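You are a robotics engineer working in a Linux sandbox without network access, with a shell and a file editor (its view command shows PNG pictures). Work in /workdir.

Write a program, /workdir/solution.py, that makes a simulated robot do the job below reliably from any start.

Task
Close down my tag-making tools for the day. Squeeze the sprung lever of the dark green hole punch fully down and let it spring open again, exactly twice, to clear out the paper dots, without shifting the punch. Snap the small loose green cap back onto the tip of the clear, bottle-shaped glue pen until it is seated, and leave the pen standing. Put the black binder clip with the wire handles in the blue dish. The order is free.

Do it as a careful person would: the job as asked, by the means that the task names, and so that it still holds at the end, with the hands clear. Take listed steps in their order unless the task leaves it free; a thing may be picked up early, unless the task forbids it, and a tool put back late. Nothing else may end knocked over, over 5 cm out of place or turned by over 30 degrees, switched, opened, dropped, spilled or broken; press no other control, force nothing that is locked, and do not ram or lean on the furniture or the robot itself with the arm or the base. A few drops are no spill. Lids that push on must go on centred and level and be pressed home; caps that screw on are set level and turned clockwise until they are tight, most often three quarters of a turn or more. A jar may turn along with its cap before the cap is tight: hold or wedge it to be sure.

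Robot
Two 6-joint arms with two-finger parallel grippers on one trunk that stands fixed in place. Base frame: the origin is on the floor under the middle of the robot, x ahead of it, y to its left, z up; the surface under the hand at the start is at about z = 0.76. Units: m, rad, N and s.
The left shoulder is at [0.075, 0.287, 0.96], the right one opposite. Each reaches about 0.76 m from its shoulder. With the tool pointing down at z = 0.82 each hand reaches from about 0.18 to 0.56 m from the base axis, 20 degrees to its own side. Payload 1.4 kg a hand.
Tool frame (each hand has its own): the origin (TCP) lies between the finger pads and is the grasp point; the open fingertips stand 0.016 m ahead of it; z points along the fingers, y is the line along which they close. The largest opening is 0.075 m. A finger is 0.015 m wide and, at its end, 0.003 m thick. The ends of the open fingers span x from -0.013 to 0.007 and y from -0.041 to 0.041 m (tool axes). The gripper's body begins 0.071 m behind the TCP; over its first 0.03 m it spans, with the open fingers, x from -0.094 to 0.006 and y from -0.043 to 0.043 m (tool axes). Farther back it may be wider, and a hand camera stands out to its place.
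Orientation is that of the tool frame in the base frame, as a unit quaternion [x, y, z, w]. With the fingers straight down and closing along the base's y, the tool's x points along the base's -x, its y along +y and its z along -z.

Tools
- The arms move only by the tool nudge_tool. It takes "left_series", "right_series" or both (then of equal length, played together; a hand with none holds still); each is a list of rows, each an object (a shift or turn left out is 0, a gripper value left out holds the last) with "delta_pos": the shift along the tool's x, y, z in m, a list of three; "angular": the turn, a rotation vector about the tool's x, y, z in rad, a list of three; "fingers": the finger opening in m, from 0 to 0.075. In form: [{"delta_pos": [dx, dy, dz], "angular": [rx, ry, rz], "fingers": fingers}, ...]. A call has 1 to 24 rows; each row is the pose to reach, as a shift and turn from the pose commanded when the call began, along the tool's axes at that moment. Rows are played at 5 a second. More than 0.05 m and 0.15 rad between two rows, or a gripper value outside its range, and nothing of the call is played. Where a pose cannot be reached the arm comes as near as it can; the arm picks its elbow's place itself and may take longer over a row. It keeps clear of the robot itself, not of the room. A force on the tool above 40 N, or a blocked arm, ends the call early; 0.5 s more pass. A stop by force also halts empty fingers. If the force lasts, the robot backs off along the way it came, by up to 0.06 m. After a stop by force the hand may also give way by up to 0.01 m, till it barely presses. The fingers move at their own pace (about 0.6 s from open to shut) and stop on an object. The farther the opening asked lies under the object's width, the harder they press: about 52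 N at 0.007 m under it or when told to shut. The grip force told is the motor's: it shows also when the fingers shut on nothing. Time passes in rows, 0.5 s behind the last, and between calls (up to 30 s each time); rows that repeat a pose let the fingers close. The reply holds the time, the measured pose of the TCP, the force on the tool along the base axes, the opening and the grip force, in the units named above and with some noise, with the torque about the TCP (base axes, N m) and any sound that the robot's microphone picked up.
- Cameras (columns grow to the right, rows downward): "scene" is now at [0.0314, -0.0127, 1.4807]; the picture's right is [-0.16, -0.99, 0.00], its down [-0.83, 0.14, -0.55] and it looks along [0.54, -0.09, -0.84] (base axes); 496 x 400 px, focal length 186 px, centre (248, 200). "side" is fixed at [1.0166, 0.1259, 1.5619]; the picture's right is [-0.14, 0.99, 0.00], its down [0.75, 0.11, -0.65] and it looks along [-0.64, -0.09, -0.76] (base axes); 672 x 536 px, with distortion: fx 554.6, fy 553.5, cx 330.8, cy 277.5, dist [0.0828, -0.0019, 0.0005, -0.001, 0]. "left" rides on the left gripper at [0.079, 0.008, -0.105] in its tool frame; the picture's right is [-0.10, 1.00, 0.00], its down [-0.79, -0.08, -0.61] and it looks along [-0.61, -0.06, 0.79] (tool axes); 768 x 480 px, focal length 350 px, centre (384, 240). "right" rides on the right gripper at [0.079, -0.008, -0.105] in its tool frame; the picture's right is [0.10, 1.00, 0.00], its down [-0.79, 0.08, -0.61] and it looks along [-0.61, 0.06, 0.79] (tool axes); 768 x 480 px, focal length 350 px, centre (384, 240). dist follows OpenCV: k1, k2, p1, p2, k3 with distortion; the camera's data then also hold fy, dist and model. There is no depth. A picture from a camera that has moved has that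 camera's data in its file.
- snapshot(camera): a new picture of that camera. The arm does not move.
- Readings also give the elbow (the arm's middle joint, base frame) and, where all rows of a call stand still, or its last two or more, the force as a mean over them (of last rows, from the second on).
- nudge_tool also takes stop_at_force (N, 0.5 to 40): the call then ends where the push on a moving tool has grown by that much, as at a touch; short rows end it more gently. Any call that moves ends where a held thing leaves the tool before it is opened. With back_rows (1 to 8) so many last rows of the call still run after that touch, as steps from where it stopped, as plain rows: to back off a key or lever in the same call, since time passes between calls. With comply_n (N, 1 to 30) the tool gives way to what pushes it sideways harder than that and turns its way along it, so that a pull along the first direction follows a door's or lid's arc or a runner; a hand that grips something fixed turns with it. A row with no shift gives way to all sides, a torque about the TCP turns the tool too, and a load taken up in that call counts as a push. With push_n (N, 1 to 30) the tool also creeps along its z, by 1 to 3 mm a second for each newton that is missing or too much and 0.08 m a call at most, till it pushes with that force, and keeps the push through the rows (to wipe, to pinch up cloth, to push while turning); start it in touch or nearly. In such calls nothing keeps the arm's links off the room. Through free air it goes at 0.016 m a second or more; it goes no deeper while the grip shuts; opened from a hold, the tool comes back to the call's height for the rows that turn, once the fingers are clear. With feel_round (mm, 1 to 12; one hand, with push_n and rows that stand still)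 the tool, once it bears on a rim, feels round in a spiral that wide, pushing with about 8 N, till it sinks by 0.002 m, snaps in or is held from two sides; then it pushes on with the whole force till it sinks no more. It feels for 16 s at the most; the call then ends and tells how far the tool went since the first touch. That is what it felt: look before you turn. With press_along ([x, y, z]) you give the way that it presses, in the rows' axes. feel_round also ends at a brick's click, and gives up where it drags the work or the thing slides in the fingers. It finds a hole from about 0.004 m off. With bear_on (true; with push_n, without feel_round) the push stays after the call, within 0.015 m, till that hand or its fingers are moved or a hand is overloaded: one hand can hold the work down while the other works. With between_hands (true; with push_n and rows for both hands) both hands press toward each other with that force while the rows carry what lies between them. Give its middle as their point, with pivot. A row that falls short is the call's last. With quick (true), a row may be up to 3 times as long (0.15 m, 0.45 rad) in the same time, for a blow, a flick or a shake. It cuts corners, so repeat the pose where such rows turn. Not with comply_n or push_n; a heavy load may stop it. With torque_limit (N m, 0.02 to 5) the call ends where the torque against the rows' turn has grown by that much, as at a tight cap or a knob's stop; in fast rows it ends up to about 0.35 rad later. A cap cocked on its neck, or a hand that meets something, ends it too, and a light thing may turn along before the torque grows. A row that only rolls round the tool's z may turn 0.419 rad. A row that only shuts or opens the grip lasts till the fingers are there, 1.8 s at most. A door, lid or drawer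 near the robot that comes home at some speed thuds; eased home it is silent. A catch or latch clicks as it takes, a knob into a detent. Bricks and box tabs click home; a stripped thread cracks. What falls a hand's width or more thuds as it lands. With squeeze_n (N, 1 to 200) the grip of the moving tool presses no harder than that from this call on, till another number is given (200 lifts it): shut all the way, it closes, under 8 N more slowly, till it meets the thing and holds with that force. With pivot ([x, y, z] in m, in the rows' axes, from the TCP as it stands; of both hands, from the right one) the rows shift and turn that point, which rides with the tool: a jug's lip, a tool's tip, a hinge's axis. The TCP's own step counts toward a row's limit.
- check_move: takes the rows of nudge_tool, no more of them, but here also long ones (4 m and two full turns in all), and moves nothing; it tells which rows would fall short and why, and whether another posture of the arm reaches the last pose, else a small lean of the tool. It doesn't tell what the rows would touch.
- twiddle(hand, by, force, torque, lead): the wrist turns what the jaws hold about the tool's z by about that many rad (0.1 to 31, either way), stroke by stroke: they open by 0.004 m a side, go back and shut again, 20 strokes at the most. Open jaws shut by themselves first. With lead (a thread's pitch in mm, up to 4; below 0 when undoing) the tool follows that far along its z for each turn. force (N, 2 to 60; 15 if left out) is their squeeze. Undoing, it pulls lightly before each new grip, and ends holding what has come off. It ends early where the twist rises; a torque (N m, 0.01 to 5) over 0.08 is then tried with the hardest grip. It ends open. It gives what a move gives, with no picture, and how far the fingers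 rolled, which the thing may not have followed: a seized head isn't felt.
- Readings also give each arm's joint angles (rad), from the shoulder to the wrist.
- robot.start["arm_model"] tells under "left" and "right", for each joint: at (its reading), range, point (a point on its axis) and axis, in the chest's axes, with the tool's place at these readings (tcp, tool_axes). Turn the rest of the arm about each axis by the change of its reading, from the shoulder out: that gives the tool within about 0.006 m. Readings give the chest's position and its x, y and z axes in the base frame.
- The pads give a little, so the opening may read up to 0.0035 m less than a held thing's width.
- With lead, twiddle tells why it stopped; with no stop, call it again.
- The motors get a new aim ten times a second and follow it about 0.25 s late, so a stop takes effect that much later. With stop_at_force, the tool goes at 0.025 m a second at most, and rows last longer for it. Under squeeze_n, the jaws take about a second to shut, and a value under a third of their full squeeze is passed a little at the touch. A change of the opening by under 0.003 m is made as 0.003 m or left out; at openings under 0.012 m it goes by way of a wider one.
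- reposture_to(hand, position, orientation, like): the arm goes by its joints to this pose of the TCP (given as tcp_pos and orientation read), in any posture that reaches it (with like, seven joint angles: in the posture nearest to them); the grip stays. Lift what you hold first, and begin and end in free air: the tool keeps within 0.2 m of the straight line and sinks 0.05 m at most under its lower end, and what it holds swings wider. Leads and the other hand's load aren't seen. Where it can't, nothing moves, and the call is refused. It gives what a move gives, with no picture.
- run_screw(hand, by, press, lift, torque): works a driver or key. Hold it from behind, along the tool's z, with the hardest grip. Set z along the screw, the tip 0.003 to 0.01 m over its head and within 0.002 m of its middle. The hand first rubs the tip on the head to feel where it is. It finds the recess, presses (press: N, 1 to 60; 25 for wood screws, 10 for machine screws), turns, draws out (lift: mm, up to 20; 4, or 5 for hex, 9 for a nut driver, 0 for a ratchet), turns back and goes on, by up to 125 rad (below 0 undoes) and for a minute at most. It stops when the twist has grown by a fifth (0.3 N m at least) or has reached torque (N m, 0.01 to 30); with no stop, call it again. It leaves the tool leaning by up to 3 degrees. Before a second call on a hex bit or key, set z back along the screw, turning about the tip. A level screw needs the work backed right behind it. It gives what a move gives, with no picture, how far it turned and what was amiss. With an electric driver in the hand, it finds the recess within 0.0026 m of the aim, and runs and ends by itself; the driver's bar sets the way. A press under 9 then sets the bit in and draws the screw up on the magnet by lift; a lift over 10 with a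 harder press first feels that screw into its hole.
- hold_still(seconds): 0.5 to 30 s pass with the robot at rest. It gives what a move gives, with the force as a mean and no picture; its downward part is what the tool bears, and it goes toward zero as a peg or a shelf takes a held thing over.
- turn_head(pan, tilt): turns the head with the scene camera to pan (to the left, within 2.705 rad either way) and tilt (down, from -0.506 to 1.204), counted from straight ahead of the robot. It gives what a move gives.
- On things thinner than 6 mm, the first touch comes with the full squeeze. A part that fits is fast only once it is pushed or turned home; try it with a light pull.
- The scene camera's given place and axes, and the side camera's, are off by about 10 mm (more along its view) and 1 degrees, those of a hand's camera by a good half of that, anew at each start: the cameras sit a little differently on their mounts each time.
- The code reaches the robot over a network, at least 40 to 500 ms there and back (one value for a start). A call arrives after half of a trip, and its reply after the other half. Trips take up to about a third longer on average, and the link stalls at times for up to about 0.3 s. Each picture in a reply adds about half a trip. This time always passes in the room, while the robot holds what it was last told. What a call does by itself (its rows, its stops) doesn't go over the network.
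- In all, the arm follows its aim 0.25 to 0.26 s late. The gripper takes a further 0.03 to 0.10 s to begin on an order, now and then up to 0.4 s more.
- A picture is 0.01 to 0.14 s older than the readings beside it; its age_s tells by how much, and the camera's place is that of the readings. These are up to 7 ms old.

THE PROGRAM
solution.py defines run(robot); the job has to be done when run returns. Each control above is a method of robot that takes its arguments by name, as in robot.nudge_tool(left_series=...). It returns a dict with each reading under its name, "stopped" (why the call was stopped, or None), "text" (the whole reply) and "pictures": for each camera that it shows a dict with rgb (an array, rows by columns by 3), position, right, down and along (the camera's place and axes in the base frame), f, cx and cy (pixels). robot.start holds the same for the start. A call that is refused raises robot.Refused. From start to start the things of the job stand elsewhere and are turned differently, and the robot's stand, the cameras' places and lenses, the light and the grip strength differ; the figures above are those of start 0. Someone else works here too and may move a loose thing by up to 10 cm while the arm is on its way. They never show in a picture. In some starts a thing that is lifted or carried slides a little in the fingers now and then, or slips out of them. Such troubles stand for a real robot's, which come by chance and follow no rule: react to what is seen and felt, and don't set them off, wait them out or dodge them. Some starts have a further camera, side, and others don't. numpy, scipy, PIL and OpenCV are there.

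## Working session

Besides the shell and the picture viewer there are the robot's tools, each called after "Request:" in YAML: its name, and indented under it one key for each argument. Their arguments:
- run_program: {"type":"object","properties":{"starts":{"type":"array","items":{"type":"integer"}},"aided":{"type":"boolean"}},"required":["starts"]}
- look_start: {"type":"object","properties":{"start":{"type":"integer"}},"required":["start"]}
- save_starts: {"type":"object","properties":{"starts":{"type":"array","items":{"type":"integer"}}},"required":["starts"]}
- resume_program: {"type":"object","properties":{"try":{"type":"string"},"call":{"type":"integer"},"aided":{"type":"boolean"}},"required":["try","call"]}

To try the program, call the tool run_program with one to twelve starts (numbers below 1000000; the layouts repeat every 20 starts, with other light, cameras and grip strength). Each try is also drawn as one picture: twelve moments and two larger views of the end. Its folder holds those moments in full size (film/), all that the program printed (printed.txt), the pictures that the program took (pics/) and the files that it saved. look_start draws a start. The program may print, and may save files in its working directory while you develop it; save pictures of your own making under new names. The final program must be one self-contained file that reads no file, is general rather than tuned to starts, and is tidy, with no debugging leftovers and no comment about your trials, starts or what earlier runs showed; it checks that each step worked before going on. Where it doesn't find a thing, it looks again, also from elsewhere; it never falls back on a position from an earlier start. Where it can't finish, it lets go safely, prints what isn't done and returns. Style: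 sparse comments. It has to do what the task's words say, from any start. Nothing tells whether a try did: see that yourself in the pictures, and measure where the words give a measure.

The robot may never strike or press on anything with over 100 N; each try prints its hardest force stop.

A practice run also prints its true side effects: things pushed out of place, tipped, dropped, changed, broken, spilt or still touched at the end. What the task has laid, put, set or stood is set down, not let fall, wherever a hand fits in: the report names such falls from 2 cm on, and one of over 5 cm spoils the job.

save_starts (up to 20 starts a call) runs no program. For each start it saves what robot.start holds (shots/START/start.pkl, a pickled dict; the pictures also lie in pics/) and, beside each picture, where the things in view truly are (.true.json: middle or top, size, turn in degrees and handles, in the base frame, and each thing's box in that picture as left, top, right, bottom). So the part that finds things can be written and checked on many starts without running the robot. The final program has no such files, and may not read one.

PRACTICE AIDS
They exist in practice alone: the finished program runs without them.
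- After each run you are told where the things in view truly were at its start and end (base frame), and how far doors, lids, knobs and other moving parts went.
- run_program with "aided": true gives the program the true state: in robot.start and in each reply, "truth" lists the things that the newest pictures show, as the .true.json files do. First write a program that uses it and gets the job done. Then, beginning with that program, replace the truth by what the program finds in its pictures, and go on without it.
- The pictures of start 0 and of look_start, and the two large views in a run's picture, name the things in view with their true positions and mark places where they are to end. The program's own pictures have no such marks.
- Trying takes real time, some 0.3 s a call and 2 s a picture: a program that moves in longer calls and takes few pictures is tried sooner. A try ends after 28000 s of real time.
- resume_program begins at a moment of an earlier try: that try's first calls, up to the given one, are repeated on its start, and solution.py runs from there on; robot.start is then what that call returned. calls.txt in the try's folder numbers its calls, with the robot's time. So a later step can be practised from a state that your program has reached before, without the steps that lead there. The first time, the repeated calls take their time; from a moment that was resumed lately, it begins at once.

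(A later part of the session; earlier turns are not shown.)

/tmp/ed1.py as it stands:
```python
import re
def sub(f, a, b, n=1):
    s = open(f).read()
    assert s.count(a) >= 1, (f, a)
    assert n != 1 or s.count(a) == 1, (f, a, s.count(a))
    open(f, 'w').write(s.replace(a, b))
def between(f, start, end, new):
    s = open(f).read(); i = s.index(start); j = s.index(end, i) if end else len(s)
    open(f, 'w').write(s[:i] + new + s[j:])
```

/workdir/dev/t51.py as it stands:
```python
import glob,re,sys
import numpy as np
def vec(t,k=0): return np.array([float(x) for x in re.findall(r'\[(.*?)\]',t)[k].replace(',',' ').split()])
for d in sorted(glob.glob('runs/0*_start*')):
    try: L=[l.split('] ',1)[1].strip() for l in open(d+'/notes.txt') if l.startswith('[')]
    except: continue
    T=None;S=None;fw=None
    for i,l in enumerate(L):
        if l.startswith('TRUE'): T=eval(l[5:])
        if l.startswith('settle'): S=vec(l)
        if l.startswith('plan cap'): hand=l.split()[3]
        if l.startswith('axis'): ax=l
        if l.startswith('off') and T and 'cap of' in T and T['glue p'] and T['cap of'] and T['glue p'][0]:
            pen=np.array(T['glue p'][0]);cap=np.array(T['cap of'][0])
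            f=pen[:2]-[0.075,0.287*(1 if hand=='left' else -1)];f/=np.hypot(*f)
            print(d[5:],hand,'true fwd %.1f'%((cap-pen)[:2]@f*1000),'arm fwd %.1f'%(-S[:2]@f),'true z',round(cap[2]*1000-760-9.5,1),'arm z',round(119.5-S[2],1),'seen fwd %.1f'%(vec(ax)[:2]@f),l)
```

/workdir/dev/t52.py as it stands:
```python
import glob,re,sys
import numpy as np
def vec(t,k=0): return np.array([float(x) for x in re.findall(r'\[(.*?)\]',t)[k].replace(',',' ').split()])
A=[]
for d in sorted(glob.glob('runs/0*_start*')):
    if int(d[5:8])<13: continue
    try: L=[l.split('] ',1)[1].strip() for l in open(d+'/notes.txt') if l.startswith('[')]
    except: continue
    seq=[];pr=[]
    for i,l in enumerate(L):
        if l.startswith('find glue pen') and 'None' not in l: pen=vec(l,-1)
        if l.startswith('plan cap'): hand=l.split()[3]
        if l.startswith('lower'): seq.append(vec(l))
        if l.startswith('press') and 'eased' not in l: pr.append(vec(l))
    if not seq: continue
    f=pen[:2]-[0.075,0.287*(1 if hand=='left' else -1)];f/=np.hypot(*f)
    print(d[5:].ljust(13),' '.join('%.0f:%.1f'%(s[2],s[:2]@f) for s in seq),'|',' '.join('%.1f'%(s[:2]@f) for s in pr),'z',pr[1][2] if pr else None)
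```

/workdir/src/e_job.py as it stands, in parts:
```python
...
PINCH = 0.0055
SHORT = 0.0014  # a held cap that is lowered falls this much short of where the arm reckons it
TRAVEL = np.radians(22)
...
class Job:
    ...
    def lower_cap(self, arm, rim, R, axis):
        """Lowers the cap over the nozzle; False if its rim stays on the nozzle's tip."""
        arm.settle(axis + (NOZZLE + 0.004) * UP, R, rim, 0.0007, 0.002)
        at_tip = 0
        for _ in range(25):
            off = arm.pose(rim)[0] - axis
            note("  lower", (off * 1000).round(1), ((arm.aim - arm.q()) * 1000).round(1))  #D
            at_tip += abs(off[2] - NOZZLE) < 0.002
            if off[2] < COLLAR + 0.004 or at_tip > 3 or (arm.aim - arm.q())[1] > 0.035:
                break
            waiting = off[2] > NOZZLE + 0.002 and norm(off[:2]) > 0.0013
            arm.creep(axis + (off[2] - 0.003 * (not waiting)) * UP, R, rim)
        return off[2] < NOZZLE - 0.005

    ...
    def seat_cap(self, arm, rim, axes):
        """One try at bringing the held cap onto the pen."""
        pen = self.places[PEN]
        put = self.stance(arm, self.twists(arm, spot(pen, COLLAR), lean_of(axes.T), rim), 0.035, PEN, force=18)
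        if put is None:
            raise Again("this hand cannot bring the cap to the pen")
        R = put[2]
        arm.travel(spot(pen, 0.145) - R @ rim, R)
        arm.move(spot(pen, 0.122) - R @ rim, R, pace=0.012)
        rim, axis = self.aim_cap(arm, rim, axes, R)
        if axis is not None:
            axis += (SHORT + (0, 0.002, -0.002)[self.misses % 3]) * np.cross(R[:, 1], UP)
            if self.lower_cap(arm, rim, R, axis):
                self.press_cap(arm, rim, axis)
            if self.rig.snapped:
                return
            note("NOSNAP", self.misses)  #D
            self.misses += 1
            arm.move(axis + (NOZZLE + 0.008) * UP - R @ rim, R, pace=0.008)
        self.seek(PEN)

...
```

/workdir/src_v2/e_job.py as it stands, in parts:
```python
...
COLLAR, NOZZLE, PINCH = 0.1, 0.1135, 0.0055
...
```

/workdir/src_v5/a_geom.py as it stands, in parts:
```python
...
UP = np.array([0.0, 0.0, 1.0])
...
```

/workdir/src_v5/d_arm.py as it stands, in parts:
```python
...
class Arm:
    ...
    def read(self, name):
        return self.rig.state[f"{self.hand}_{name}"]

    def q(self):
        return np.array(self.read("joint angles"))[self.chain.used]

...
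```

Request:
run_program:
  starts: [16,107,110,104,2,8]
  aided: true

```text
start 16: the program ran to its end; ended at 156 s after 93 calls; force stops 0; side effects: none; picture: runs/027_start16/film.png
truly, at the start (base frame, m): punch lever middle [0.297, -0.156, 0.81], turned to -0.0 degrees (shut 0.0, open 22.0); glue pen middle [0.324, -0.02, 0.817], turned 79.0 degrees; binder clip middle [0.575, 0.052, 0.768], turned 49.0 degrees; blue sorting dish middle [0.489, 0.164, 0.776], turned -102.0 degrees; one-hole punch middle [0.286, -0.145, 0.78], turned -135.0 degrees; cap of the glue pen middle [0.445, 0.021, 0.769], turned -135.0 degrees; stapler arm middle [0.426, -0.324, 0.774], turned to -0.0 degrees (shut 0.0, open 7.0); staple magazine middle [0.408, -0.337, 0.774], turned to -0.0 degrees (shut 0.0, open 4.0); rose-gold stapler middle [0.402, -0.347, 0.774], turned -32.0 degrees; cream hang card with a checked header middle [0.547, -0.199, 0.762], turned -130.0 degrees; brown kraft card middle [0.439, -0.353, 0.76], turned -101.0 degrees; plain white card middle [0.573, -0.209, 0.76], turned -142.0 degrees; aged tan card middle [0.512, -0.32, 0.761], turned -180.0 degrees; strip of tape backing middle [0.52, -0.346, 0.762], its own corners [[0.522, -0.331, 0.763], [0.51, -0.357, 0.762], [0.517, -0.361, 0.762], [0.528, -0.333, 0.763]], 100% lying open; blue side tab of the game carton middle [0.626, -0.104, 0.772], turned to -0.0 degrees (shut -5.0, open 150.0); windmill postage stamp middle [0.622, -0.23, 0.762], turned -131.0 degrees
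truly, at the end (base frame, m): punch lever middle [0.297, -0.156, 0.81], turned to -0.0 degrees (shut 0.0, open 22.0); glue pen middle [0.325, -0.017, 0.817], turned 78.0 degrees; binder clip middle [0.575, 0.052, 0.768], turned 49.0 degrees; blue sorting dish middle [0.489, 0.164, 0.776], turned -102.0 degrees; strip of white gauze middle [0.187, -0.442, 0.761], its own corners [[0.221, -0.377, 0.761], [0.124, -0.485, 0.76], [0.152, -0.509, 0.76], [0.248, -0.398, 0.762]], 96% lying open; art brush middle [0.315, -0.576, 0.765], turned -45.0 degrees; pale yellow card middle [0.421, -0.46, 0.76], turned -141.0 degrees; rose-gold stapler middle [0.402, -0.347, 0.774], turned -32.0 degrees; cut-out tea card middle [0.452, -0.519, 0.764], turned -149.0 degrees; staple magazine middle [0.408, -0.337, 0.774], turned to -0.0 degrees (shut 0.0, open 4.0); open white scrap box middle [0.477, -0.53, 0.782], turned -139.0 degrees; stapler arm middle [0.426, -0.324, 0.774], turned to -0.0 degrees (shut 0.0, open 7.0); narrow dust flap of the white box middle [0.518, -0.48, 0.81], turned to -0.0 degrees (shut 155.0, open 0.0); brown kraft card middle [0.439, -0.353, 0.76], turned -101.0 degrees; cut-out ticket card middle [0.49, -0.56, 0.764], turned -123.0 degrees; strip of peeled liner middle [0.51, -0.461, 0.764], turned -152.0 degrees
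truly, parts that move: punch lever turns from 0 (shut) to 22 (open) degrees: -0 at the start, -0 to -0 on the way, -0 at the end; stapler arm turns from 0 (shut) to 7 (open) degrees: -0 at the start, -0 to -0 on the way, -0 at the end; staple magazine turns from 0 (shut) to 4 (open) degrees: -0 at the start, -0 to -0 on the way, -0 at the end; blue side tab of the game carton turns from -5 (shut) to 150 (open) degrees: -0 at the start, -0 to -0 on the way, -0 at the end; narrow dust flap of the white box turns from 155 (shut) to 0 (open) degrees: -0 at the start, -0 to -0 on the way, -0 at the end; barcode flap of the game carton turns from -5 (shut) to 150 (open) degrees: -0 at the start, -0 to -0 on the way, -0 at the end

start 107: the program ran to its end; ended at 225 s after 149 calls; force stops 0; side effects: none; picture: runs/027_start107/film.png
truly, at the start (base frame, m): punch lever middle [0.297, -0.156, 0.81], turned to -0.0 degrees (shut 0.0, open 22.0); glue pen middle [0.463, -0.035, 0.817], turned 15.0 degrees; binder clip middle [0.538, 0.12, 0.768], turned 128.0 degrees; blue sorting dish middle [0.66, 0.204, 0.776], turned -37.0 degrees; one-hole punch middle [0.286, -0.145, 0.78], turned -135.0 degrees; cap of the glue pen middle [0.445, 0.021, 0.769], turned -135.0 degrees; stapler arm middle [0.426, -0.324, 0.774], turned to -0.0 degrees (shut 0.0, open 7.0); staple magazine middle [0.408, -0.337, 0.774], turned to -0.0 degrees (shut 0.0, open 4.0); rose-gold stapler middle [0.402, -0.347, 0.774], turned -32.0 degrees; cream hang card with a checked header middle [0.547, -0.199, 0.762], turned -130.0 degrees; brown kraft card middle [0.439, -0.353, 0.76], turned -101.0 degrees; plain white card middle [0.573, -0.209, 0.76], turned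 -142.0 degrees; aged tan card middle [0.512, -0.32, 0.761], turned -180.0 degrees; strip of tape backing middle [0.52, -0.346, 0.762], its own corners [[0.522, -0.331, 0.763], [0.51, -0.357, 0.762], [0.517, -0.361, 0.762], [0.528, -0.333, 0.763]], 100% lying open; blue side tab of the game carton middle [0.626, -0.104, 0.772], turned to -0.0 degrees (shut -5.0, open 150.0); windmill postage stamp middle [0.622, -0.23, 0.762], turned -131.0 degrees
truly, at the end (base frame, m): punch lever middle [0.297, -0.156, 0.81], turned to -0.0 degrees (shut 0.0, open 22.0); glue pen middle [0.465, -0.035, 0.817], turned 15.0 degrees; binder clip middle [0.538, 0.12, 0.768], turned 128.0 degrees; blue sorting dish middle [0.66, 0.204, 0.776], turned -37.0 degrees; art brush middle [0.315, -0.576, 0.765], turned -45.0 degrees; pale yellow card middle [0.421, -0.46, 0.76], turned -141.0 degrees; rose-gold stapler middle [0.402, -0.347, 0.774], turned -32.0 degrees; staple magazine middle [0.408, -0.337, 0.774], turned to -0.0 degrees (shut 0.0, open 4.0); cut-out tea card middle [0.452, -0.519, 0.764], turned -149.0 degrees; open white scrap box middle [0.477, -0.53, 0.782], turned -139.0 degrees; stapler arm middle [0.426, -0.324, 0.774], turned to -0.0 degrees (shut 0.0, open 7.0); narrow dust flap of the white box middle [0.518, -0.48, 0.81], turned to -0.0 degrees (shut 155.0, open 0.0); brown kraft card middle [0.439, -0.353, 0.76], turned -101.0 degrees; cut-out ticket card middle [0.49, -0.56, 0.764], turned -123.0 degrees; cap of the craft glue middle [0.574, -0.503, 0.884], turned 177.0 degrees; strip of peeled liner middle [0.51, -0.461, 0.764], turned -152.0 degrees
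truly, parts that move: punch lever turns from 0 (shut) to 22 (open) degrees: -0 at the start, -0 to -0 on the way, -0 at the end; stapler arm turns from 0 (shut) to 7 (open) degrees: -0 at the start, -0 to -0 on the way, -0 at the end; staple magazine turns from 0 (shut) to 4 (open) degrees: -0 at the start, -0 to -0 on the way, -0 at the end; blue side tab of the game carton turns from -5 (shut) to 150 (open) degrees: -0 at the start, -0 to -0 on the way, -0 at the end; narrow dust flap of the white box turns from 155 (shut) to 0 (open) degrees: -0 at the start, -0 to -0 on the way, -0 at the end; barcode flap of the game carton turns from -5 (shut) to 150 (open) degrees: -0 at the start, -0 to -0 on the way, -0 at the end

start 110: the program ran to its end; ended at 181 s after 105 calls; force stops 0; side effects: none; picture: runs/027_start110/film.png
truly, at the start (base frame, m): punch lever middle [0.333, -0.191, 0.81], turned to -0.0 degrees (shut 0.0, open 22.0); glue pen middle [0.525, 0.03, 0.817], turned -136.0 degrees; binder clip middle [0.573, 0.057, 0.768], turned 51.0 degrees; blue sorting dish middle [0.595, 0.177, 0.776], turned -57.0 degrees; one-hole punch middle [0.322, -0.18, 0.78], turned -135.0 degrees; cap of the glue pen middle [0.481, -0.014, 0.769], turned -135.0 degrees; stapler arm middle [0.461, -0.359, 0.774], turned to -0.0 degrees (shut 0.0, open 7.0); staple magazine middle [0.444, -0.373, 0.774], turned to -0.0 degrees (shut 0.0, open 4.0); rose-gold stapler middle [0.437, -0.382, 0.774], turned -32.0 degrees; cream hang card with a checked header middle [0.582, -0.235, 0.762], turned -130.0 degrees; brown kraft card middle [0.475, -0.388, 0.76], turned -101.0 degrees; plain white card middle [0.608, -0.244, 0.76], turned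 -142.0 degrees; aged tan card middle [0.547, -0.356, 0.761], turned -180.0 degrees; blue side tab of the game carton middle [0.661, -0.14, 0.772], turned to -0.0 degrees (shut -5.0, open 150.0); strip of tape backing middle [0.555, -0.381, 0.762], its own corners [[0.557, -0.366, 0.763], [0.546, -0.392, 0.762], [0.552, -0.396, 0.762], [0.564, -0.368, 0.763]], 100% lying open; windmill postage stamp middle [0.658, -0.266, 0.762], turned -131.0 degrees
truly, at the end (base frame, m): punch lever middle [0.333, -0.191, 0.81], turned to -0.0 degrees (shut 0.0, open 22.0); glue pen middle [0.529, 0.03, 0.817], turned -135.0 degrees; binder clip middle [0.573, 0.057, 0.768], turned 51.0 degrees; blue sorting dish middle [0.595, 0.177, 0.776], turned -57.0 degrees; strip of white gauze middle [0.223, -0.477, 0.761], its own corners [[0.257, -0.412, 0.761], [0.16, -0.521, 0.76], [0.187, -0.544, 0.76], [0.283, -0.434, 0.762]], 96% lying open; rose-gold stapler middle [0.437, -0.382, 0.774], turned -32.0 degrees; art brush middle [0.35, -0.612, 0.765], turned -45.0 degrees; staple magazine middle [0.444, -0.373, 0.774], turned to -0.0 degrees (shut 0.0, open 4.0); pale yellow card middle [0.456, -0.495, 0.76], turned -141.0 degrees; stapler arm middle [0.461, -0.359, 0.774], turned to -0.0 degrees (shut 0.0, open 7.0); brown kraft card middle [0.475, -0.388, 0.76], turned -101.0 degrees; cut-out tea card middle [0.488, -0.555, 0.764], turned -149.0 degrees; open white scrap box middle [0.512, -0.565, 0.782], turned -139.0 degrees; narrow dust flap of the white box middle [0.553, -0.515, 0.81], turned to -0.0 degrees (shut 155.0, open 0.0); piece of inked corrugated board middle [0.55, -0.486, 0.762], turned -135.0 degrees; strip of peeled liner middle [0.545, -0.497, 0.764], turned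 -152.0 degrees
truly, parts that move: punch lever turns from 0 (shut) to 22 (open) degrees: -0 at the start, -0 to -0 on the way, -0 at the end; stapler arm turns from 0 (shut) to 7 (open) degrees: -0 at the start, -0 to -0 on the way, -0 at the end; staple magazine turns from 0 (shut) to 4 (open) degrees: -0 at the start, -0 to -0 on the way, -0 at the end; blue side tab of the game carton turns from -5 (shut) to 150 (open) degrees: -0 at the start, -0 to -0 on the way, -0 at the end; narrow dust flap of the white box turns from 155 (shut) to 0 (open) degrees: -0 at the start, -0 to -0 on the way, -0 at the end; barcode flap of the game carton turns from -5 (shut) to 150 (open) degrees: -0 at the start, -0 to -0 on the way, -0 at the end

start 104: the program ran to its end; ended at 143 s after 93 calls; force stops 0; side effects: none; picture: runs/027_start104/film.png
truly, at the start (base frame, m): punch lever middle [0.333, -0.12, 0.81], turned to -0.0 degrees (shut 0.0, open 22.0); glue pen middle [0.413, -0.072, 0.817], turned -169.0 degrees; binder clip middle [0.589, 0.025, 0.768], turned -161.0 degrees; blue sorting dish middle [0.642, 0.354, 0.776], turned 28.0 degrees; art brush middle [0.35, -0.541, 0.765], turned -45.0 degrees; pale yellow card middle [0.456, -0.424, 0.76], turned -141.0 degrees; rose-gold stapler middle [0.437, -0.311, 0.774], turned -32.0 degrees; cap of the glue pen middle [0.481, 0.057, 0.769], turned -135.0 degrees; cut-out tea card middle [0.488, -0.484, 0.764], turned -149.0 degrees; staple magazine middle [0.444, -0.302, 0.774], turned to -0.0 degrees (shut 0.0, open 4.0); open white scrap box middle [0.512, -0.495, 0.782], turned -139.0 degrees; stapler arm middle [0.461, -0.288, 0.774], turned to -0.0 degrees (shut 0.0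, open 7.0); brown kraft card middle [0.475, -0.318, 0.76], turned -101.0 degrees; narrow dust flap of the white box middle [0.553, -0.445, 0.81], turned to -0.0 degrees (shut 155.0, open 0.0); cut-out ticket card middle [0.525, -0.524, 0.764], turned -123.0 degrees; one-hole punch middle [0.322, -0.11, 0.78], turned -135.0 degrees
truly, at the end (base frame, m): punch lever middle [0.333, -0.12, 0.81], turned to -0.0 degrees (shut 0.0, open 22.0); glue pen middle [0.414, -0.073, 0.817], turned -169.0 degrees; binder clip middle [0.589, 0.025, 0.768], turned -161.0 degrees; blue sorting dish middle [0.642, 0.354, 0.776], turned 28.0 degrees; art brush middle [0.35, -0.541, 0.765], turned -45.0 degrees; pale yellow card middle [0.456, -0.424, 0.76], turned -141.0 degrees; rose-gold stapler middle [0.437, -0.311, 0.774], turned -32.0 degrees; cut-out tea card middle [0.488, -0.484, 0.764], turned -149.0 degrees; staple magazine middle [0.444, -0.302, 0.774], turned to -0.0 degrees (shut 0.0, open 4.0); open white scrap box middle [0.512, -0.495, 0.782], turned -139.0 degrees; stapler arm middle [0.461, -0.288, 0.774], turned to -0.0 degrees (shut 0.0, open 7.0); narrow dust flap of the white box middle [0.553, -0.445, 0.81], turned to -0.0 degrees (shut 155.0, open 0.0); brown kraft card middle [0.475, -0.318, 0.76], turned -101.0 degrees; cut-out ticket card middle [0.525, -0.524, 0.764], turned -123.0 degrees; strip of peeled liner middle [0.545, -0.426, 0.764], turned -152.0 degrees; cap of the craft glue middle [0.609, -0.468, 0.884], turned 177.0 degrees
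truly, parts that move: punch lever turns from 0 (shut) to 22 (open) degrees: -0 at the start, -0 to -0 on the way, -0 at the end; staple magazine turns from 0 (shut) to 4 (open) degrees: -0 at the start, -0 to -0 on the way, -0 at the end; stapler arm turns from 0 (shut) to 7 (open) degrees: -0 at the start, -0 to -0 on the way, -0 at the end; narrow dust flap of the white box turns from 155 (shut) to 0 (open) degrees: -0 at the start, -0 to -0 on the way, -0 at the end; blue side tab of the game carton turns from -5 (shut) to 150 (open) degrees: -0 at the start, -0 to -0 on the way, -0 at the end; barcode flap of the game carton turns from -5 (shut) to 150 (open) degrees: -0 at the start, -0 to -0 on the way, -0 at the end

start 2: the program ran to its end; ended at 145 s after 83 calls; force stops 0; side effects: none; picture: runs/027_start2/film.png
truly, at the start (base frame, m): punch lever middle [0.297, -0.156, 0.81], turned to -0.0 degrees (shut 0.0, open 22.0); glue pen middle [0.387, 0.057, 0.817], turned -159.0 degrees; binder clip middle [0.5, 0.138, 0.768], turned 18.0 degrees; blue sorting dish middle [0.615, 0.086, 0.776], turned 20.0 degrees; one-hole punch middle [0.286, -0.145, 0.78], turned -135.0 degrees; cap of the glue pen middle [0.445, 0.021, 0.769], turned -135.0 degrees; stapler arm middle [0.426, -0.324, 0.774], turned to -0.0 degrees (shut 0.0, open 7.0); staple magazine middle [0.408, -0.338, 0.774], turned to -0.0 degrees (shut 0.0, open 4.0); rose-gold stapler middle [0.402, -0.347, 0.774], turned -32.0 degrees; cream hang card with a checked header middle [0.547, -0.199, 0.762], turned -130.0 degrees; brown kraft card middle [0.439, -0.353, 0.76], turned -101.0 degrees; plain white card middle [0.573, -0.209, 0.76], turned -142.0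 degrees; aged tan card middle [0.512, -0.32, 0.761], turned -180.0 degrees; blue side tab of the game carton middle [0.626, -0.104, 0.772], turned to -0.0 degrees (shut -5.0, open 150.0); strip of tape backing middle [0.52, -0.346, 0.762], its own corners [[0.522, -0.331, 0.763], [0.51, -0.357, 0.762], [0.517, -0.361, 0.762], [0.528, -0.333, 0.763]], 100% lying open; windmill postage stamp middle [0.622, -0.23, 0.762], turned -131.0 degrees
truly, at the end (base frame, m): punch lever middle [0.297, -0.156, 0.81], turned to -0.0 degrees (shut 0.0, open 22.0); glue pen middle [0.387, 0.057, 0.817], turned -159.0 degrees; binder clip middle [0.5, 0.138, 0.768], turned 18.0 degrees; blue sorting dish middle [0.615, 0.086, 0.776], turned 20.0 degrees; strip of white gauze middle [0.187, -0.442, 0.761], its own corners [[0.221, -0.377, 0.761], [0.124, -0.485, 0.76], [0.152, -0.509, 0.76], [0.248, -0.398, 0.762]], 96% lying open; art brush middle [0.315, -0.576, 0.765], turned -45.0 degrees; pale yellow card middle [0.421, -0.46, 0.76], turned -141.0 degrees; rose-gold stapler middle [0.402, -0.347, 0.774], turned -32.0 degrees; staple magazine middle [0.408, -0.338, 0.774], turned to -0.0 degrees (shut 0.0, open 4.0); cut-out tea card middle [0.452, -0.519, 0.764], turned -149.0 degrees; stapler arm middle [0.426, -0.324, 0.774], turned to -0.0 degrees (shut 0.0, open 7.0); open white scrap box middle [0.477, -0.53, 0.782], turned -139.0 degrees; narrow dust flap of the white box middle [0.518, -0.48, 0.81], turned to -0.0 degrees (shut 155.0, open 0.0); brown kraft card middle [0.439, -0.353, 0.76], turned -101.0 degrees; cut-out ticket card middle [0.49, -0.56, 0.764], turned -123.0 degrees; cap of the craft glue middle [0.574, -0.503, 0.884], turned 177.0 degrees
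truly, parts that move: punch lever turns from 0 (shut) to 22 (open) degrees: -0 at the start, -0 to -0 on the way, -0 at the end; stapler arm turns from 0 (shut) to 7 (open) degrees: -0 at the start, -0 to -0 on the way, -0 at the end; staple magazine turns from 0 (shut) to 4 (open) degrees: -0 at the start, -0 to -0 on the way, -0 at the end; blue side tab of the game carton turns from -5 (shut) to 150 (open) degrees: -0 at the start, -0 to -0 on the way, -0 at the end; narrow dust flap of the white box turns from 155 (shut) to 0 (open) degrees: -0 at the start, -0 to -0 on the way, -0 at the end; barcode flap of the game carton turns from -5 (shut) to 150 (open) degrees: -0 at the start, -0 to -0 on the way, -0 at the end

start 8: the program ran to its end; ended at 161 s after 103 calls; force stops 0; side effects: none; picture: runs/027_start8/film.png
truly, at the start (base frame, m): punch lever middle [0.333, -0.191, 0.81], turned to -0.0 degrees (shut 0.0, open 22.0); glue pen middle [0.545, -0.042, 0.817], turned 165.0 degrees; binder clip middle [0.482, 0.156, 0.768], turned 96.0 degrees; blue sorting dish middle [0.629, 0.198, 0.776], turned 54.0 degrees; rose-gold stapler middle [0.437, -0.382, 0.774], turned -32.0 degrees; art brush middle [0.35, -0.612, 0.765], turned -45.0 degrees; staple magazine middle [0.444, -0.373, 0.774], turned to -0.0 degrees (shut 0.0, open 4.0); pale yellow card middle [0.456, -0.495, 0.76], turned -141.0 degrees; stapler arm middle [0.461, -0.359, 0.774], turned to -0.0 degrees (shut 0.0, open 7.0); brown kraft card middle [0.475, -0.388, 0.76], turned -101.0 degrees; cut-out tea card middle [0.488, -0.555, 0.764], turned -149.0 degrees; cap of the glue pen middle [0.481, -0.014, 0.769], turned -135.0 degrees; open white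 scrap box middle [0.513, -0.565, 0.782], turned -139.0 degrees; narrow dust flap of the white box middle [0.553, -0.515, 0.81], turned to -0.0 degrees (shut 155.0, open 0.0); piece of inked corrugated board middle [0.55, -0.486, 0.762], turned -135.0 degrees; strip of peeled liner middle [0.546, -0.496, 0.764], turned -152.0 degrees
truly, at the end (base frame, m): punch lever middle [0.333, -0.191, 0.81], turned to -0.0 degrees (shut 0.0, open 22.0); glue pen middle [0.546, -0.042, 0.817], turned 164.0 degrees; binder clip middle [0.482, 0.156, 0.768], turned 96.0 degrees; blue sorting dish middle [0.629, 0.198, 0.776], turned 54.0 degrees; strip of white gauze middle [0.223, -0.477, 0.761], its own corners [[0.257, -0.412, 0.761], [0.16, -0.521, 0.76], [0.187, -0.544, 0.76], [0.283, -0.434, 0.762]], 96% lying open; art brush middle [0.35, -0.612, 0.765], turned -45.0 degrees; rose-gold stapler middle [0.437, -0.382, 0.774], turned -32.0 degrees; pale yellow card middle [0.456, -0.495, 0.76], turned -141.0 degrees; staple magazine middle [0.444, -0.373, 0.774], turned to -0.0 degrees (shut 0.0, open 4.0); stapler arm middle [0.461, -0.359, 0.774], turned to -0.0 degrees (shut 0.0, open 7.0); cut-out tea card middle [0.488, -0.555, 0.764], turned -149.0 degrees; brown kraft card middle [0.475, -0.388, 0.76], turned -101.0 degrees; open white scrap box middle [0.513, -0.565, 0.782], turned -139.0 degrees; narrow dust flap of the white box middle [0.553, -0.515, 0.81], turned to -0.0 degrees (shut 155.0, open 0.0); piece of inked corrugated board middle [0.55, -0.486, 0.762], turned -135.0 degrees; cut-out ticket card middle [0.525, -0.595, 0.764], turned -123.0 degrees
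truly, parts that move: punch lever turns from 0 (shut) to 22 (open) degrees: -0 at the start, -0 to -0 on the way, -0 at the end; staple magazine turns from 0 (shut) to 4 (open) degrees: -0 at the start, -0 to -0 on the way, -0 at the end; stapler arm turns from 0 (shut) to 7 (open) degrees: -0 at the start, -0 to -0 on the way, -0 at the end; narrow dust flap of the white box turns from 155 (shut) to 0 (open) degrees: -0 at the start, -0 to -0 on the way, -0 at the end; barcode flap of the game carton turns from -5 (shut) to 150 (open) degrees: -0 at the start, -0 to -0 on the way, -0 at the end; blue side tab of the game carton turns from -5 (shut) to 150 (open) degrees: -0 at the start, -0 to -0 on the way, -0 at the end
```

```bash
cd /workdir && python3 sumry.py 027; python3 dev/t51.py | grep ^027; python3 dev/t52.py | grep ^027
```

```text
027_start2 minlink 4|cap:0.82, 0.7, 0.6|pen:0.79|punch:0.84|clip:0.8|dish:0.87|cap 2.388|snap@7.5|@80 capped 0.9 1.0 [0.5 0.1 0. ]|@82 capped 0.9 1.0 [0. 0. 0.]
027_start8 minlink 4|cap:0.9, 0.76, 0.6|pen:0.83|punch:0.88|clip:0.88|dish:0.9|cap 1.829|snap@7.5|@100 capped 0.9 1.0 [1.3 0.4 0. ]|@102 capped 0.89 1.0 [0. 0. 0.]
027_start16 minlink 4|cap:0.87, 0.75, 0.6|pen:0.82|punch:0.81|clip:0.81|dish:0.89|cap 0.976|snap@9.0|@90 capped 0.92 1.0 [1. 3.3 0. ]|@92 capped 0.92 1.0 [0.2 0.2 0. ]
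027_start104 minlink 3|cap:0.9, 0.75, 0.6|pen:0.78|punch:0.85|clip:0.86|dish:0.82|cap 1.084|snap@7.5|@90 capped 0.92 1.0 [ 1. -0.7 0. ]|@92 capped 0.92 1.0 [0. 0. 0.]
027_start107 minlink 5|cap:0.87, 0.75, 0.6|pen:0.81|punch:0.87|clip:0.79|dish:0.9|cap 2.191|@78 NOSNAP 0|@86 pen:0.74[ 0.4538 -0.0351 0. ]|@104 NOSNAP 1|@112 pen:0.74[ 0.454 -0.035 0. ]|snap@9.0|@146 capped 0.92 1.0 [ 2.7 -0.7 0. ]|@148 capped 0.92 1.0 [-0.1 0.1 0. ]
027_start110 minlink 4|cap:0.88, 0.77, 0.6|pen:0.74|punch:0.86|clip:0.65|dish:0.89|cap 1.963 R|axis 0.32 [-0.75 -0.5 0. ]|snap@9.0|@102 capped 0.92 1.0 [4.3 0.6 0. ]|@104 capped 0.91 1.0 [-0. -0.1 0. ]
027_start104 left true fwd -0.7 arm fwd -0.1 true z 117.5 arm z 118.7 seen fwd -0.9 off -0.4
027_start107 left true fwd -0.5 arm fwd 0.2 true z 117.5 arm z 119.1 seen fwd -0.5 off -1.5
027_start107 left true fwd -0.6 arm fwd -0.0 true z 117.5 arm z 118.7 seen fwd -0.3 off -0.2
027_start107 left true fwd 0.0 arm fwd 0.2 true z 118.5 arm z 120.1 seen fwd -0.7 off 0.9
027_start107 left true fwd 0.0 arm fwd 0.1 true z 117.5 arm z 119.2 seen fwd -0.9 off 0.7
027_start110 right true fwd -0.3 arm fwd 0.2 true z 119.5 arm z 118.8 seen fwd -1.0 off 3.0
027_start110 right true fwd -0.8 arm fwd 0.3 true z 117.5 arm z 118.5 seen fwd -0.9 off -0.5
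027_start16 left true fwd -0.9 arm fwd -0.2 true z 119.5 arm z 119.9 seen fwd -1.1 off -2.2
027_start16 left true fwd -1.3 arm fwd 0.0 true z 118.5 arm z 119.3 seen fwd -0.5 off 1.2
027_start16 left true fwd -1.3 arm fwd 0.4 true z 118.5 arm z 119.3 seen fwd -0.4 off 1.2
027_start2 left true fwd -0.6 arm fwd 0.4 true z 120.5 arm z 121.4 seen fwd -0.8 off -0.7
027_start8 left true fwd -1.1 arm fwd 0.6 true z 117.5 arm z 119.0 seen fwd -0.4 off 2.3
027_start8 left true fwd -0.8 arm fwd -0.2 true z 117.5 arm z 118.3 seen fwd -0.8 off 1.1
027_start8 left true fwd -1.1 arm fwd 0.4 true z 117.5 arm z 119.1 seen fwd -0.8 off -1.3
027_start104  117:0.1 115:-0.1 115:-0.1 112:-0.3 112:0.1 108:0.2 107:0.7 106:1.0 102:-0.2 | -0.0 -0.2 0.3 2.0 1.4 -0.3 z 100.9
027_start107  117:-0.4 116:0.2 114:1.0 115:2.3 113:2.0 114:2.5 117:-0.4 117:0.6 117:2.3 117:1.0 116:0.4 115:-0.1 114:0.0 113:1.8 114:2.4 118:0.4 118:0.4 116:0.1 113:0.1 111:0.2 110:-0.1 108:-0.5 104:-0.7 103:0.5 | 0.7 0.6 1.4 1.9 2.4 1.0 1.0 z 101.4
027_start110  116:-0.5 116:-0.6 113:-0.9 111:-0.9 111:0.2 108:0.1 108:0.2 106:1.2 102:0.1 | -0.1 -0.1 1.2 1.4 3.1 1.4 2.0 z 100.5
027_start16   118:-0.3 117:-0.2 114:-1.0 111:-1.2 108:-1.5 105:-0.4 104:1.1 101:0.5 | 1.5 1.0 0.8 0.2 0.0 -0.5 -0.0 z 101.2
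027_start2    116:-0.2 116:0.2 112:-0.6 112:0.9 110:0.7 105:-1.3 103:-0.9 | -0.3 0.9 0.4 0.4 0.6 0.3 z 102.0
027_start8    118:-0.3 116:-0.5 116:-0.5 116:0.5 114:1.3 112:0.1 110:-0.2 107:0.5 107:0.6 104:-0.5 | -0.4 1.8 1.9 2.0 1.5 0.1 z 100.6
```

```bash
cd /workdir && grep -E 'lower|press|off|NOSNAP|plan cap' runs/027_start107/notes.txt | cut -c1-150; grep -E 'lower|press|off|NOSNAP|plan cap' runs/027_start110/notes.txt | cut -c1-150
```

```text
[41] plan cap 2.191843389794939 left [ 0.2153 -0.6232 -0.7518]
[66]   off -1.5
[69]   off -0.2
[73]   lower [ -0.5   0.1 117.3] [  1.6   8.2  -3.3 -12.   -1.   -0.9]
[74]   lower [ -0.3  -0.7 116.3] [  0.3  10.3  -3.4 -11.   -0.9  -0.9]
[75]   lower [  0.5  -1.  114.1] [ 0.3  9.7 -5.4 -3.9  0.4 -0.9]
[76]   lower [  1.6  -1.7 115. ] [-0.2 13.4 -5.2  3.5 -0.3 -0.9]
[77]   lower [  1.9  -0.9 113. ] [ 1.5 11.8 -4.9  9.3  0.7 -0.9]
[78]   lower [  1.7  -1.8 113.8] [ 0.3 14.5 -1.6 12.  -0.4 -0.8]
[78] NOSNAP 0
[93]   off 0.9
[96]   lower [ -0.1   0.5 116.9] [ -1.5   8.7  -1.2 -13.6  -0.1  -3.4]
[97]   lower [  0.6  -0.2 116.6] [ -1.2  11.8  -1.2 -11.4  -0.3  -3.5]
[98]   lower [  1.9  -1.3 116.9] [-0.9 14.8 -3.2 -0.2 -0.5 -3.5]
[99]   lower [  1.2  -0.2 116.9] [-0.6 -9.3 -0.9 -1.7 -2.7 -3.6]
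[100]   lower [  0.5  -0.1 116.1] [ 0.1 10.6 -0.8 -2.  -1.2 -3.6]
[101]   lower [  0.1   0.3 115.4] [ 0.4 14.8 -2.7 -2.1 -1.4 -3.7]
[102]   lower [  0.2   0.2 113.6] [ 0.7 15.6 -2.7 -2.1 -1.6 -3.8]
[103]   lower [  1.4  -1.1 113.4] [ 1.  17.2 -2.7  5.2 -0.8 -3.8]
[104]   lower [  2.   -1.3 114.1] [ 1.1 20.2 -0.5  9.1 -1.9 -3.9]
[104] NOSNAP 1
[120]   off 0.7
[124]   lower [  0.5  -0.  117.8] [-2.1  8.3 -1.7  1.5  0.4 -4.5]
[125]   lower [  0.5  -0.  117.8] [-1.7 12.6 -1.7  1.1  0.2 -4.6]
[126]   lower [  0.3   0.2 116.3] [-1.3 13.8 -1.6  0.7  0.  -4.7]
[127]   lower [  0.3   0.2 113.1] [-0.9 11.3 -1.5  1.5 -0.1 -4.8]
[128]   lower [  0.4   0.2 111.4] [-0.5 11.9 -1.4  1.9 -0.3 -4.9]
[129]   lower [ -0.5  -0.4 109.9] [-2.  13.4 -1.4  0.6 -0.5 -5. ]
[130]   lower [ -0.1   0.6 108. ] [-0.8 14.2 -1.3 -1.6 -0.3 -5.1]
[131]   lower [ -0.3   0.8 104.5] [-0.3 12.3 -2.3 -1.9 -0.4 -5.2]
[132]   lower [  0.6   0.  103. ] [ 0.2 12.6 -2.3  0.9 -0.6 -5.3]
[133]   press 1.5 [  0.   -1.1 101.9] [-0.4, -0.2, 3.4] 2.3 [ 1.3 -4.   1.9 -4.3 -0.8 -0.1]
[134]   press 3.0 [  0.3  -0.5 101.4] [-0.6, 0.5, 4.1] 3.6 [-0.7 -4.   3.9 -6.3 -2.8 -0.1]
[135]   press 4.5 [  0.   -2.1 100.4] [-5.9, 4.8, 4.4] 4.9 [ 1.3  1.  -0.1 -6.3 -4.8 -0.1]
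[136]   press 6.0 [  1.1  -1.6 100.3] [0.2, -1.0, 7.1] 6.2 [ -0.7   1.    1.9 -11.3  -4.8  -0.1]
[137]   press 7.5 [  1.5  -1.9 100.2] [0.1, -0.2, 8.2] 7.5 [ -0.7   1.    3.9 -16.3  -4.8  -0.1]
[138]   press 9.0 [-0.6 -2.2 98. ] [1.3, -2.6, 8.8] 8.5 [  1.3   3.    6.9 -15.3  -6.8   3.9]
[139]   press 11.0 [-0.1 -1.6 98. ] [-3.7, 2.1, 9.9] 10.4 [ -0.7   3.    6.9 -15.3  -7.8   3.9]
[140]   press eased [  0.7  -3.8 101.5] [-1.1, 0.6, 0.2]
[40] plan cap 1.9632498784429102 right [ 0.5502  0.3635 -0.7518]
[65]   off 3.0
[70]   off -0.5
[79]   lower [ -0.5  -0.2 116.4] [ 2.1  4.  -5.7  4.9  2.4  1.1]
[80]   lower [ -0.5  -0.3 115.8] [ 1.1 10.7 -3.8 -0.2 -0.4  1.2]
[81]   lower [ -0.8  -0.5 113.1] [ 1.  10.5 -3.8 -3.5 -0.5  1.4]
[82]   lower [ -0.7  -0.5 111.3] [ 1.  11.6 -3.9 -6.  -0.6  1.5]
[83]   lower [  0.2   0.1 111.4] [ 1.  15.6 -4.  -5.2 -0.6  1.6]
[84]   lower [  0.2  -0.2 108. ] [ 2.  13.7 -5.9 -2.   1.3  1.8]
[85]   lower [  0.3  -0.1 107.5] [ 2.4 16.9 -5.9 -2.6  1.3  1.9]
[86]   lower [  1.1   0.5 106.2] [ 2.7 17.  -5.8  2.3  1.3  2. ]
[87]   lower [  0.2  -0.1 101.5] [ 2.1 10.3 -1.6 -1.6 -0.7  2.1]
[88]   press 1.5 [ -0.4   0.4 100.5] [-3.9, -2.7, 1.3] 2.0 [ 1.7 -1.  -0.   0.7  2.1 -0. ]
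[89]   press 3.0 [  0.   -0.2 100.5] [-1.6, -0.7, 3.3] 3.5 [-0.3 -1.  -0.   0.7  0.1 -0. ]
[90]   press 4.5 [ 0.8  0.9 99.8] [-0.6, -1.1, 5.0] 4.7 [-0.3  1.   2.  -8.3 -1.9  1. ]
[91]   press 6.0 [ 1.4  0.5 99.1] [1.7, 0.5, 6.6] 6.0 [ -1.3   2.    4.  -12.3  -1.9  -0. ]
[92]   press 7.5 [ 2.3  2.1 99. ] [-1.1, -0.5, 5.6] 7.1 [ -0.3   2.    9.  -26.3  -2.9  -0. ]
[93]   press 9.0 [ 0.5  1.7 96.7] [0.3, 0.4, 7.6] 8.2 [ -0.3   4.   11.  -22.3  -6.9   1. ]
[94]   press 11.0 [ 1.2  1.8 96.8] [0.6, 1.2, 10.6] 10.0 [ -1.3   4.   12.  -26.3  -7.9   1. ]
[95]   press eased [  2.8   2.  100.3] [1.8, 0.4, 0.1]
```

```bash
cd /workdir && cat > /tmp/e61.py <<'EOF'
exec(open('/tmp/ed1.py').read())
f='src/e_job.py'
sub(f,"if off[2] < COLLAR + 0.004 or at_tip > 3 or (arm.aim - arm.q())[1] > 0.035:","if off[2] < COLLAR + 0.004 or (arm.aim - arm.q())[1] > (0.018 if at_tip > 3 and off[2] > NOZZLE - 0.002 else 0.035):")
sub(f,'''            axis += (SHORT + (0, 0.002, -0.002)[self.misses % 3]) * np.cross(R[:, 1], UP)
            if self.lower_cap(arm, rim, R, axis):
''','''            ahead = np.cross(R[:, 1], UP)
            axis += (0, 0, 0.002, -0.002)[self.misses % 4] * ahead
            if self.lower_cap(arm, rim, R, axis + SHORT * ahead):
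''')
sub(f,"SHORT = 0.0014  # a held cap that is lowered falls this much short of where the arm reckons it","SHORT = 0.0013  # a sinking hand holds the cap this much short of its aim")
sub(f,'''            at_tip += abs(off[2] - NOZZLE) < 0.002
            if off[2] < COLLAR + 0.004 or (arm.aim - arm.q())[1] > (0.018 if at_tip > 3 and off[2] > NOZZLE - 0.002 else 0.035):
''','''            at_tip = at_tip + 1 if abs(off[2] - NOZZLE) < 0.002 else 0
            if off[2] < COLLAR + 0.004 or (arm.aim - arm.q())[1] > (0.018 if at_tip > 3 else 0.035):
''')
EOF
python3 /tmp/e61.py && ./build.sh dev/rec.py && echo ok
```

```text
ok
```

Request:
run_program:
  starts: [122,125,128,131,132,133,134,135,136,137,138,139]

```text
start 122: the program ran to its end; ended at 298 s after 178 calls; force stops 0; side effects: none; picture: runs/028_start122/film.png
truly, at the start (base frame, m): punch lever middle [0.297, -0.156, 0.81], turned to -0.0 degrees (shut 0.0, open 22.0); glue pen middle [0.387, 0.057, 0.817], turned -159.0 degrees; binder clip middle [0.5, 0.138, 0.768], turned 18.0 degrees; blue sorting dish middle [0.615, 0.086, 0.776], turned 20.0 degrees; one-hole punch middle [0.286, -0.145, 0.78], turned -135.0 degrees; cap of the glue pen middle [0.445, 0.021, 0.769], turned -135.0 degrees; stapler arm middle [0.426, -0.324, 0.774], turned to -0.0 degrees (shut 0.0, open 7.0); staple magazine middle [0.408, -0.338, 0.774], turned to -0.0 degrees (shut 0.0, open 4.0); rose-gold stapler middle [0.402, -0.347, 0.774], turned -32.0 degrees; cream hang card with a checked header middle [0.547, -0.199, 0.762], turned -130.0 degrees; brown kraft card middle [0.439, -0.353, 0.76], turned -101.0 degrees; plain white card middle [0.573, -0.209, 0.76], turned -142.0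 degrees; aged tan card middle [0.512, -0.32, 0.761], turned -180.0 degrees; blue side tab of the game carton middle [0.626, -0.104, 0.772], turned to -0.0 degrees (shut -5.0, open 150.0); strip of tape backing middle [0.52, -0.346, 0.762], its own corners [[0.522, -0.331, 0.763], [0.51, -0.357, 0.762], [0.517, -0.361, 0.762], [0.528, -0.333, 0.763]], 100% lying open
truly, at the end (base frame, m): punch lever middle [0.298, -0.155, 0.81], turned to -0.0 degrees (shut 0.0, open 22.0); glue pen middle [0.387, 0.057, 0.817], turned -159.0 degrees; binder clip middle [0.609, 0.09, 0.772], turned 69.0 degrees; blue sorting dish middle [0.615, 0.086, 0.776], turned 20.0 degrees; art brush middle [0.315, -0.576, 0.765], turned -45.0 degrees; pale yellow card middle [0.421, -0.46, 0.76], turned -141.0 degrees; rose-gold stapler middle [0.402, -0.347, 0.774], turned -32.0 degrees; staple magazine middle [0.408, -0.338, 0.774], turned to -0.0 degrees (shut 0.0, open 4.0); cut-out tea card middle [0.452, -0.519, 0.764], turned -149.0 degrees; stapler arm middle [0.426, -0.324, 0.774], turned to -0.0 degrees (shut 0.0, open 7.0); open white scrap box middle [0.477, -0.53, 0.782], turned -139.0 degrees; brown kraft card middle [0.439, -0.353, 0.76], turned -101.0 degrees; narrow dust flap of the white box middle [0.518, -0.48, 0.81], turned to -0.0 degrees (shut 155.0, open 0.0); cut-out ticket card middle [0.49, -0.56, 0.764], turned -123.0 degrees; strip of peeled liner middle [0.51, -0.461, 0.764], turned -152.0 degrees; piece of inked corrugated board middle [0.515, -0.451, 0.762], turned -135.0 degrees
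truly, parts that move: punch lever turns from 0 (shut) to 22 (open) degrees: -0 at the start, -0 to 22 on the way, -0 at the end; stapler arm turns from 0 (shut) to 7 (open) degrees: -0 at the start, -0 to -0 on the way, -0 at the end; staple magazine turns from 0 (shut) to 4 (open) degrees: -0 at the start, -0 to -0 on the way, -0 at the end; blue side tab of the game carton turns from -5 (shut) to 150 (open) degrees: -0 at the start, -0 to -0 on the way, -0 at the end; narrow dust flap of the white box turns from 155 (shut) to 0 (open) degrees: -0 at the start, -0 to -0 on the way, -0 at the end; barcode flap of the game carton turns from -5 (shut) to 150 (open) degrees: -0 at the start, -0 to -0 on the way, -0 at the end

start 125: the program ran to its end; ended at 304 s after 179 calls; force stops 0; side effects: none; picture: runs/028_start125/film.png
truly, at the start (base frame, m): punch lever middle [0.297, -0.156, 0.81], turned to -0.0 degrees (shut 0.0, open 22.0); glue pen middle [0.313, -0.044, 0.817], turned -103.0 degrees; binder clip middle [0.467, 0.087, 0.768], turned 22.0 degrees; blue sorting dish middle [0.641, 0.234, 0.776], turned 15.0 degrees; one-hole punch middle [0.286, -0.145, 0.78], turned -135.0 degrees; cap of the glue pen middle [0.445, 0.021, 0.769], turned -135.0 degrees; stapler arm middle [0.426, -0.324, 0.774], turned to -0.0 degrees (shut 0.0, open 7.0); staple magazine middle [0.408, -0.337, 0.774], turned to -0.0 degrees (shut 0.0, open 4.0); rose-gold stapler middle [0.402, -0.347, 0.774], turned -32.0 degrees; brown kraft card middle [0.439, -0.353, 0.76], turned -101.0 degrees; cream hang card with a checked header middle [0.547, -0.199, 0.762], turned -130.0 degrees; aged tan card middle [0.512, -0.32, 0.761], turned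 -180.0 degrees; plain white card middle [0.573, -0.209, 0.76], turned -142.0 degrees; strip of tape backing middle [0.52, -0.346, 0.762], its own corners [[0.522, -0.331, 0.763], [0.51, -0.357, 0.762], [0.517, -0.361, 0.762], [0.528, -0.333, 0.763]], 100% lying open; blue side tab of the game carton middle [0.626, -0.104, 0.772], turned to -0.0 degrees (shut -5.0, open 150.0); thin torn strip middle [0.561, -0.347, 0.76], its own corners [[0.565, -0.325, 0.76], [0.546, -0.367, 0.76], [0.549, -0.369, 0.76], [0.565, -0.349, 0.76]], 100% lying open
truly, at the end (base frame, m): punch lever middle [0.298, -0.155, 0.81], turned to -0.0 degrees (shut 0.0, open 22.0); glue pen middle [0.313, -0.043, 0.817], turned -103.0 degrees; binder clip middle [0.634, 0.235, 0.772], turned 83.0 degrees; blue sorting dish middle [0.641, 0.234, 0.776], turned 15.0 degrees; art brush middle [0.315, -0.576, 0.765], turned -45.0 degrees; pale yellow card middle [0.421, -0.46, 0.76], turned -141.0 degrees; rose-gold stapler middle [0.402, -0.347, 0.774], turned -32.0 degrees; staple magazine middle [0.408, -0.337, 0.774], turned to -0.0 degrees (shut 0.0, open 4.0); cut-out tea card middle [0.452, -0.519, 0.764], turned -149.0 degrees; stapler arm middle [0.426, -0.324, 0.774], turned to -0.0 degrees (shut 0.0, open 7.0); open white scrap box middle [0.477, -0.53, 0.782], turned -139.0 degrees; brown kraft card middle [0.439, -0.353, 0.76], turned -101.0 degrees; narrow dust flap of the white box middle [0.518, -0.48, 0.81], turned to -0.0 degrees (shut 155.0, open 0.0); cut-out ticket card middle [0.49, -0.56, 0.764], turned -123.0 degrees; strip of peeled liner middle [0.51, -0.461, 0.764], turned -152.0 degrees; piece of inked corrugated board middle [0.515, -0.451, 0.762], turned -135.0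 degrees
truly, parts that move: punch lever turns from 0 (shut) to 22 (open) degrees: -0 at the start, -0 to 22 on the way, -0 at the end; stapler arm turns from 0 (shut) to 7 (open) degrees: -0 at the start, -0 to -0 on the way, -0 at the end; staple magazine turns from 0 (shut) to 4 (open) degrees: -0 at the start, -0 to -0 on the way, -0 at the end; blue side tab of the game carton turns from -5 (shut) to 150 (open) degrees: -0 at the start, -0 to -0 on the way, -0 at the end; narrow dust flap of the white box turns from 155 (shut) to 0 (open) degrees: -0 at the start, -0 to -0 on the way, -0 at the end; barcode flap of the game carton turns from -5 (shut) to 150 (open) degrees: -0 at the start, -0 to -0 on the way, -0 at the end

start 128: the program ran to its end; ended at 289 s after 175 calls; force stops 0; side effects: none; picture: runs/028_start128/film.png
truly, at the start (base frame, m): punch lever middle [0.333, -0.191, 0.81], turned to -0.0 degrees (shut 0.0, open 22.0); glue pen middle [0.545, -0.042, 0.817], turned 165.0 degrees; binder clip middle [0.482, 0.156, 0.768], turned 96.0 degrees; blue sorting dish middle [0.629, 0.198, 0.776], turned 54.0 degrees; rose-gold stapler middle [0.437, -0.382, 0.774], turned -32.0 degrees; art brush middle [0.35, -0.612, 0.765], turned -45.0 degrees; staple magazine middle [0.444, -0.373, 0.774], turned to -0.0 degrees (shut 0.0, open 4.0); pale yellow card middle [0.456, -0.495, 0.76], turned -141.0 degrees; stapler arm middle [0.461, -0.359, 0.774], turned to -0.0 degrees (shut 0.0, open 7.0); brown kraft card middle [0.475, -0.388, 0.76], turned -101.0 degrees; cap of the glue pen middle [0.481, -0.014, 0.769], turned -135.0 degrees; cut-out tea card middle [0.488, -0.555, 0.764], turned -149.0 degrees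; open white scrap box middle [0.512, -0.565, 0.782], turned -139.0 degrees; narrow dust flap of the white box middle [0.553, -0.515, 0.81], turned to -0.0 degrees (shut 155.0, open 0.0); piece of inked corrugated board middle [0.55, -0.486, 0.762], turned -135.0 degrees; strip of peeled liner middle [0.545, -0.497, 0.764], turned -152.0 degrees
truly, at the end (base frame, m): punch lever middle [0.333, -0.191, 0.81], turned to -0.0 degrees (shut 0.0, open 22.0); glue pen middle [0.546, -0.042, 0.817], turned 165.0 degrees; binder clip middle [0.62, 0.199, 0.774], turned 79.0 degrees; blue sorting dish middle [0.629, 0.198, 0.776], turned 54.0 degrees; strip of white gauze middle [0.223, -0.477, 0.761], its own corners [[0.257, -0.412, 0.761], [0.16, -0.521, 0.76], [0.187, -0.544, 0.76], [0.283, -0.434, 0.762]], 96% lying open; art brush middle [0.35, -0.612, 0.765], turned -45.0 degrees; rose-gold stapler middle [0.437, -0.382, 0.774], turned -32.0 degrees; pale yellow card middle [0.456, -0.495, 0.76], turned -141.0 degrees; staple magazine middle [0.444, -0.373, 0.774], turned to -0.0 degrees (shut 0.0, open 4.0); stapler arm middle [0.461, -0.359, 0.774], turned to -0.0 degrees (shut 0.0, open 7.0); brown kraft card middle [0.475, -0.388, 0.76], turned -101.0 degrees; cut-out tea card middle [0.488, -0.555, 0.764], turned -149.0 degrees; open white scrap box middle [0.512, -0.565, 0.782], turned -139.0 degrees; narrow dust flap of the white box middle [0.553, -0.515, 0.81], turned to -0.0 degrees (shut 155.0, open 0.0); piece of inked corrugated board middle [0.55, -0.486, 0.762], turned -135.0 degrees; strip of peeled liner middle [0.545, -0.497, 0.764], turned -152.0 degrees
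truly, parts that move: punch lever turns from 0 (shut) to 22 (open) degrees: -0 at the start, -0 to 22 on the way, -0 at the end; staple magazine turns from 0 (shut) to 4 (open) degrees: -0 at the start, -0 to -0 on the way, -0 at the end; stapler arm turns from 0 (shut) to 7 (open) degrees: -0 at the start, -0 to -0 on the way, -0 at the end; narrow dust flap of the white box turns from 155 (shut) to 0 (open) degrees: -0 at the start, -0 to -0 on the way, -0 at the end; barcode flap of the game carton turns from -5 (shut) to 150 (open) degrees: -0 at the start, -0 to -0 on the way, -0 at the end; blue side tab of the game carton turns from -5 (shut) to 150 (open) degrees: -0 at the start, -0 to -0 on the way, -0 at the end

start 131: the program ran to its end; ended at 262 s after 179 calls; force stops 0; side effects: none; picture: runs/028_start131/film.png
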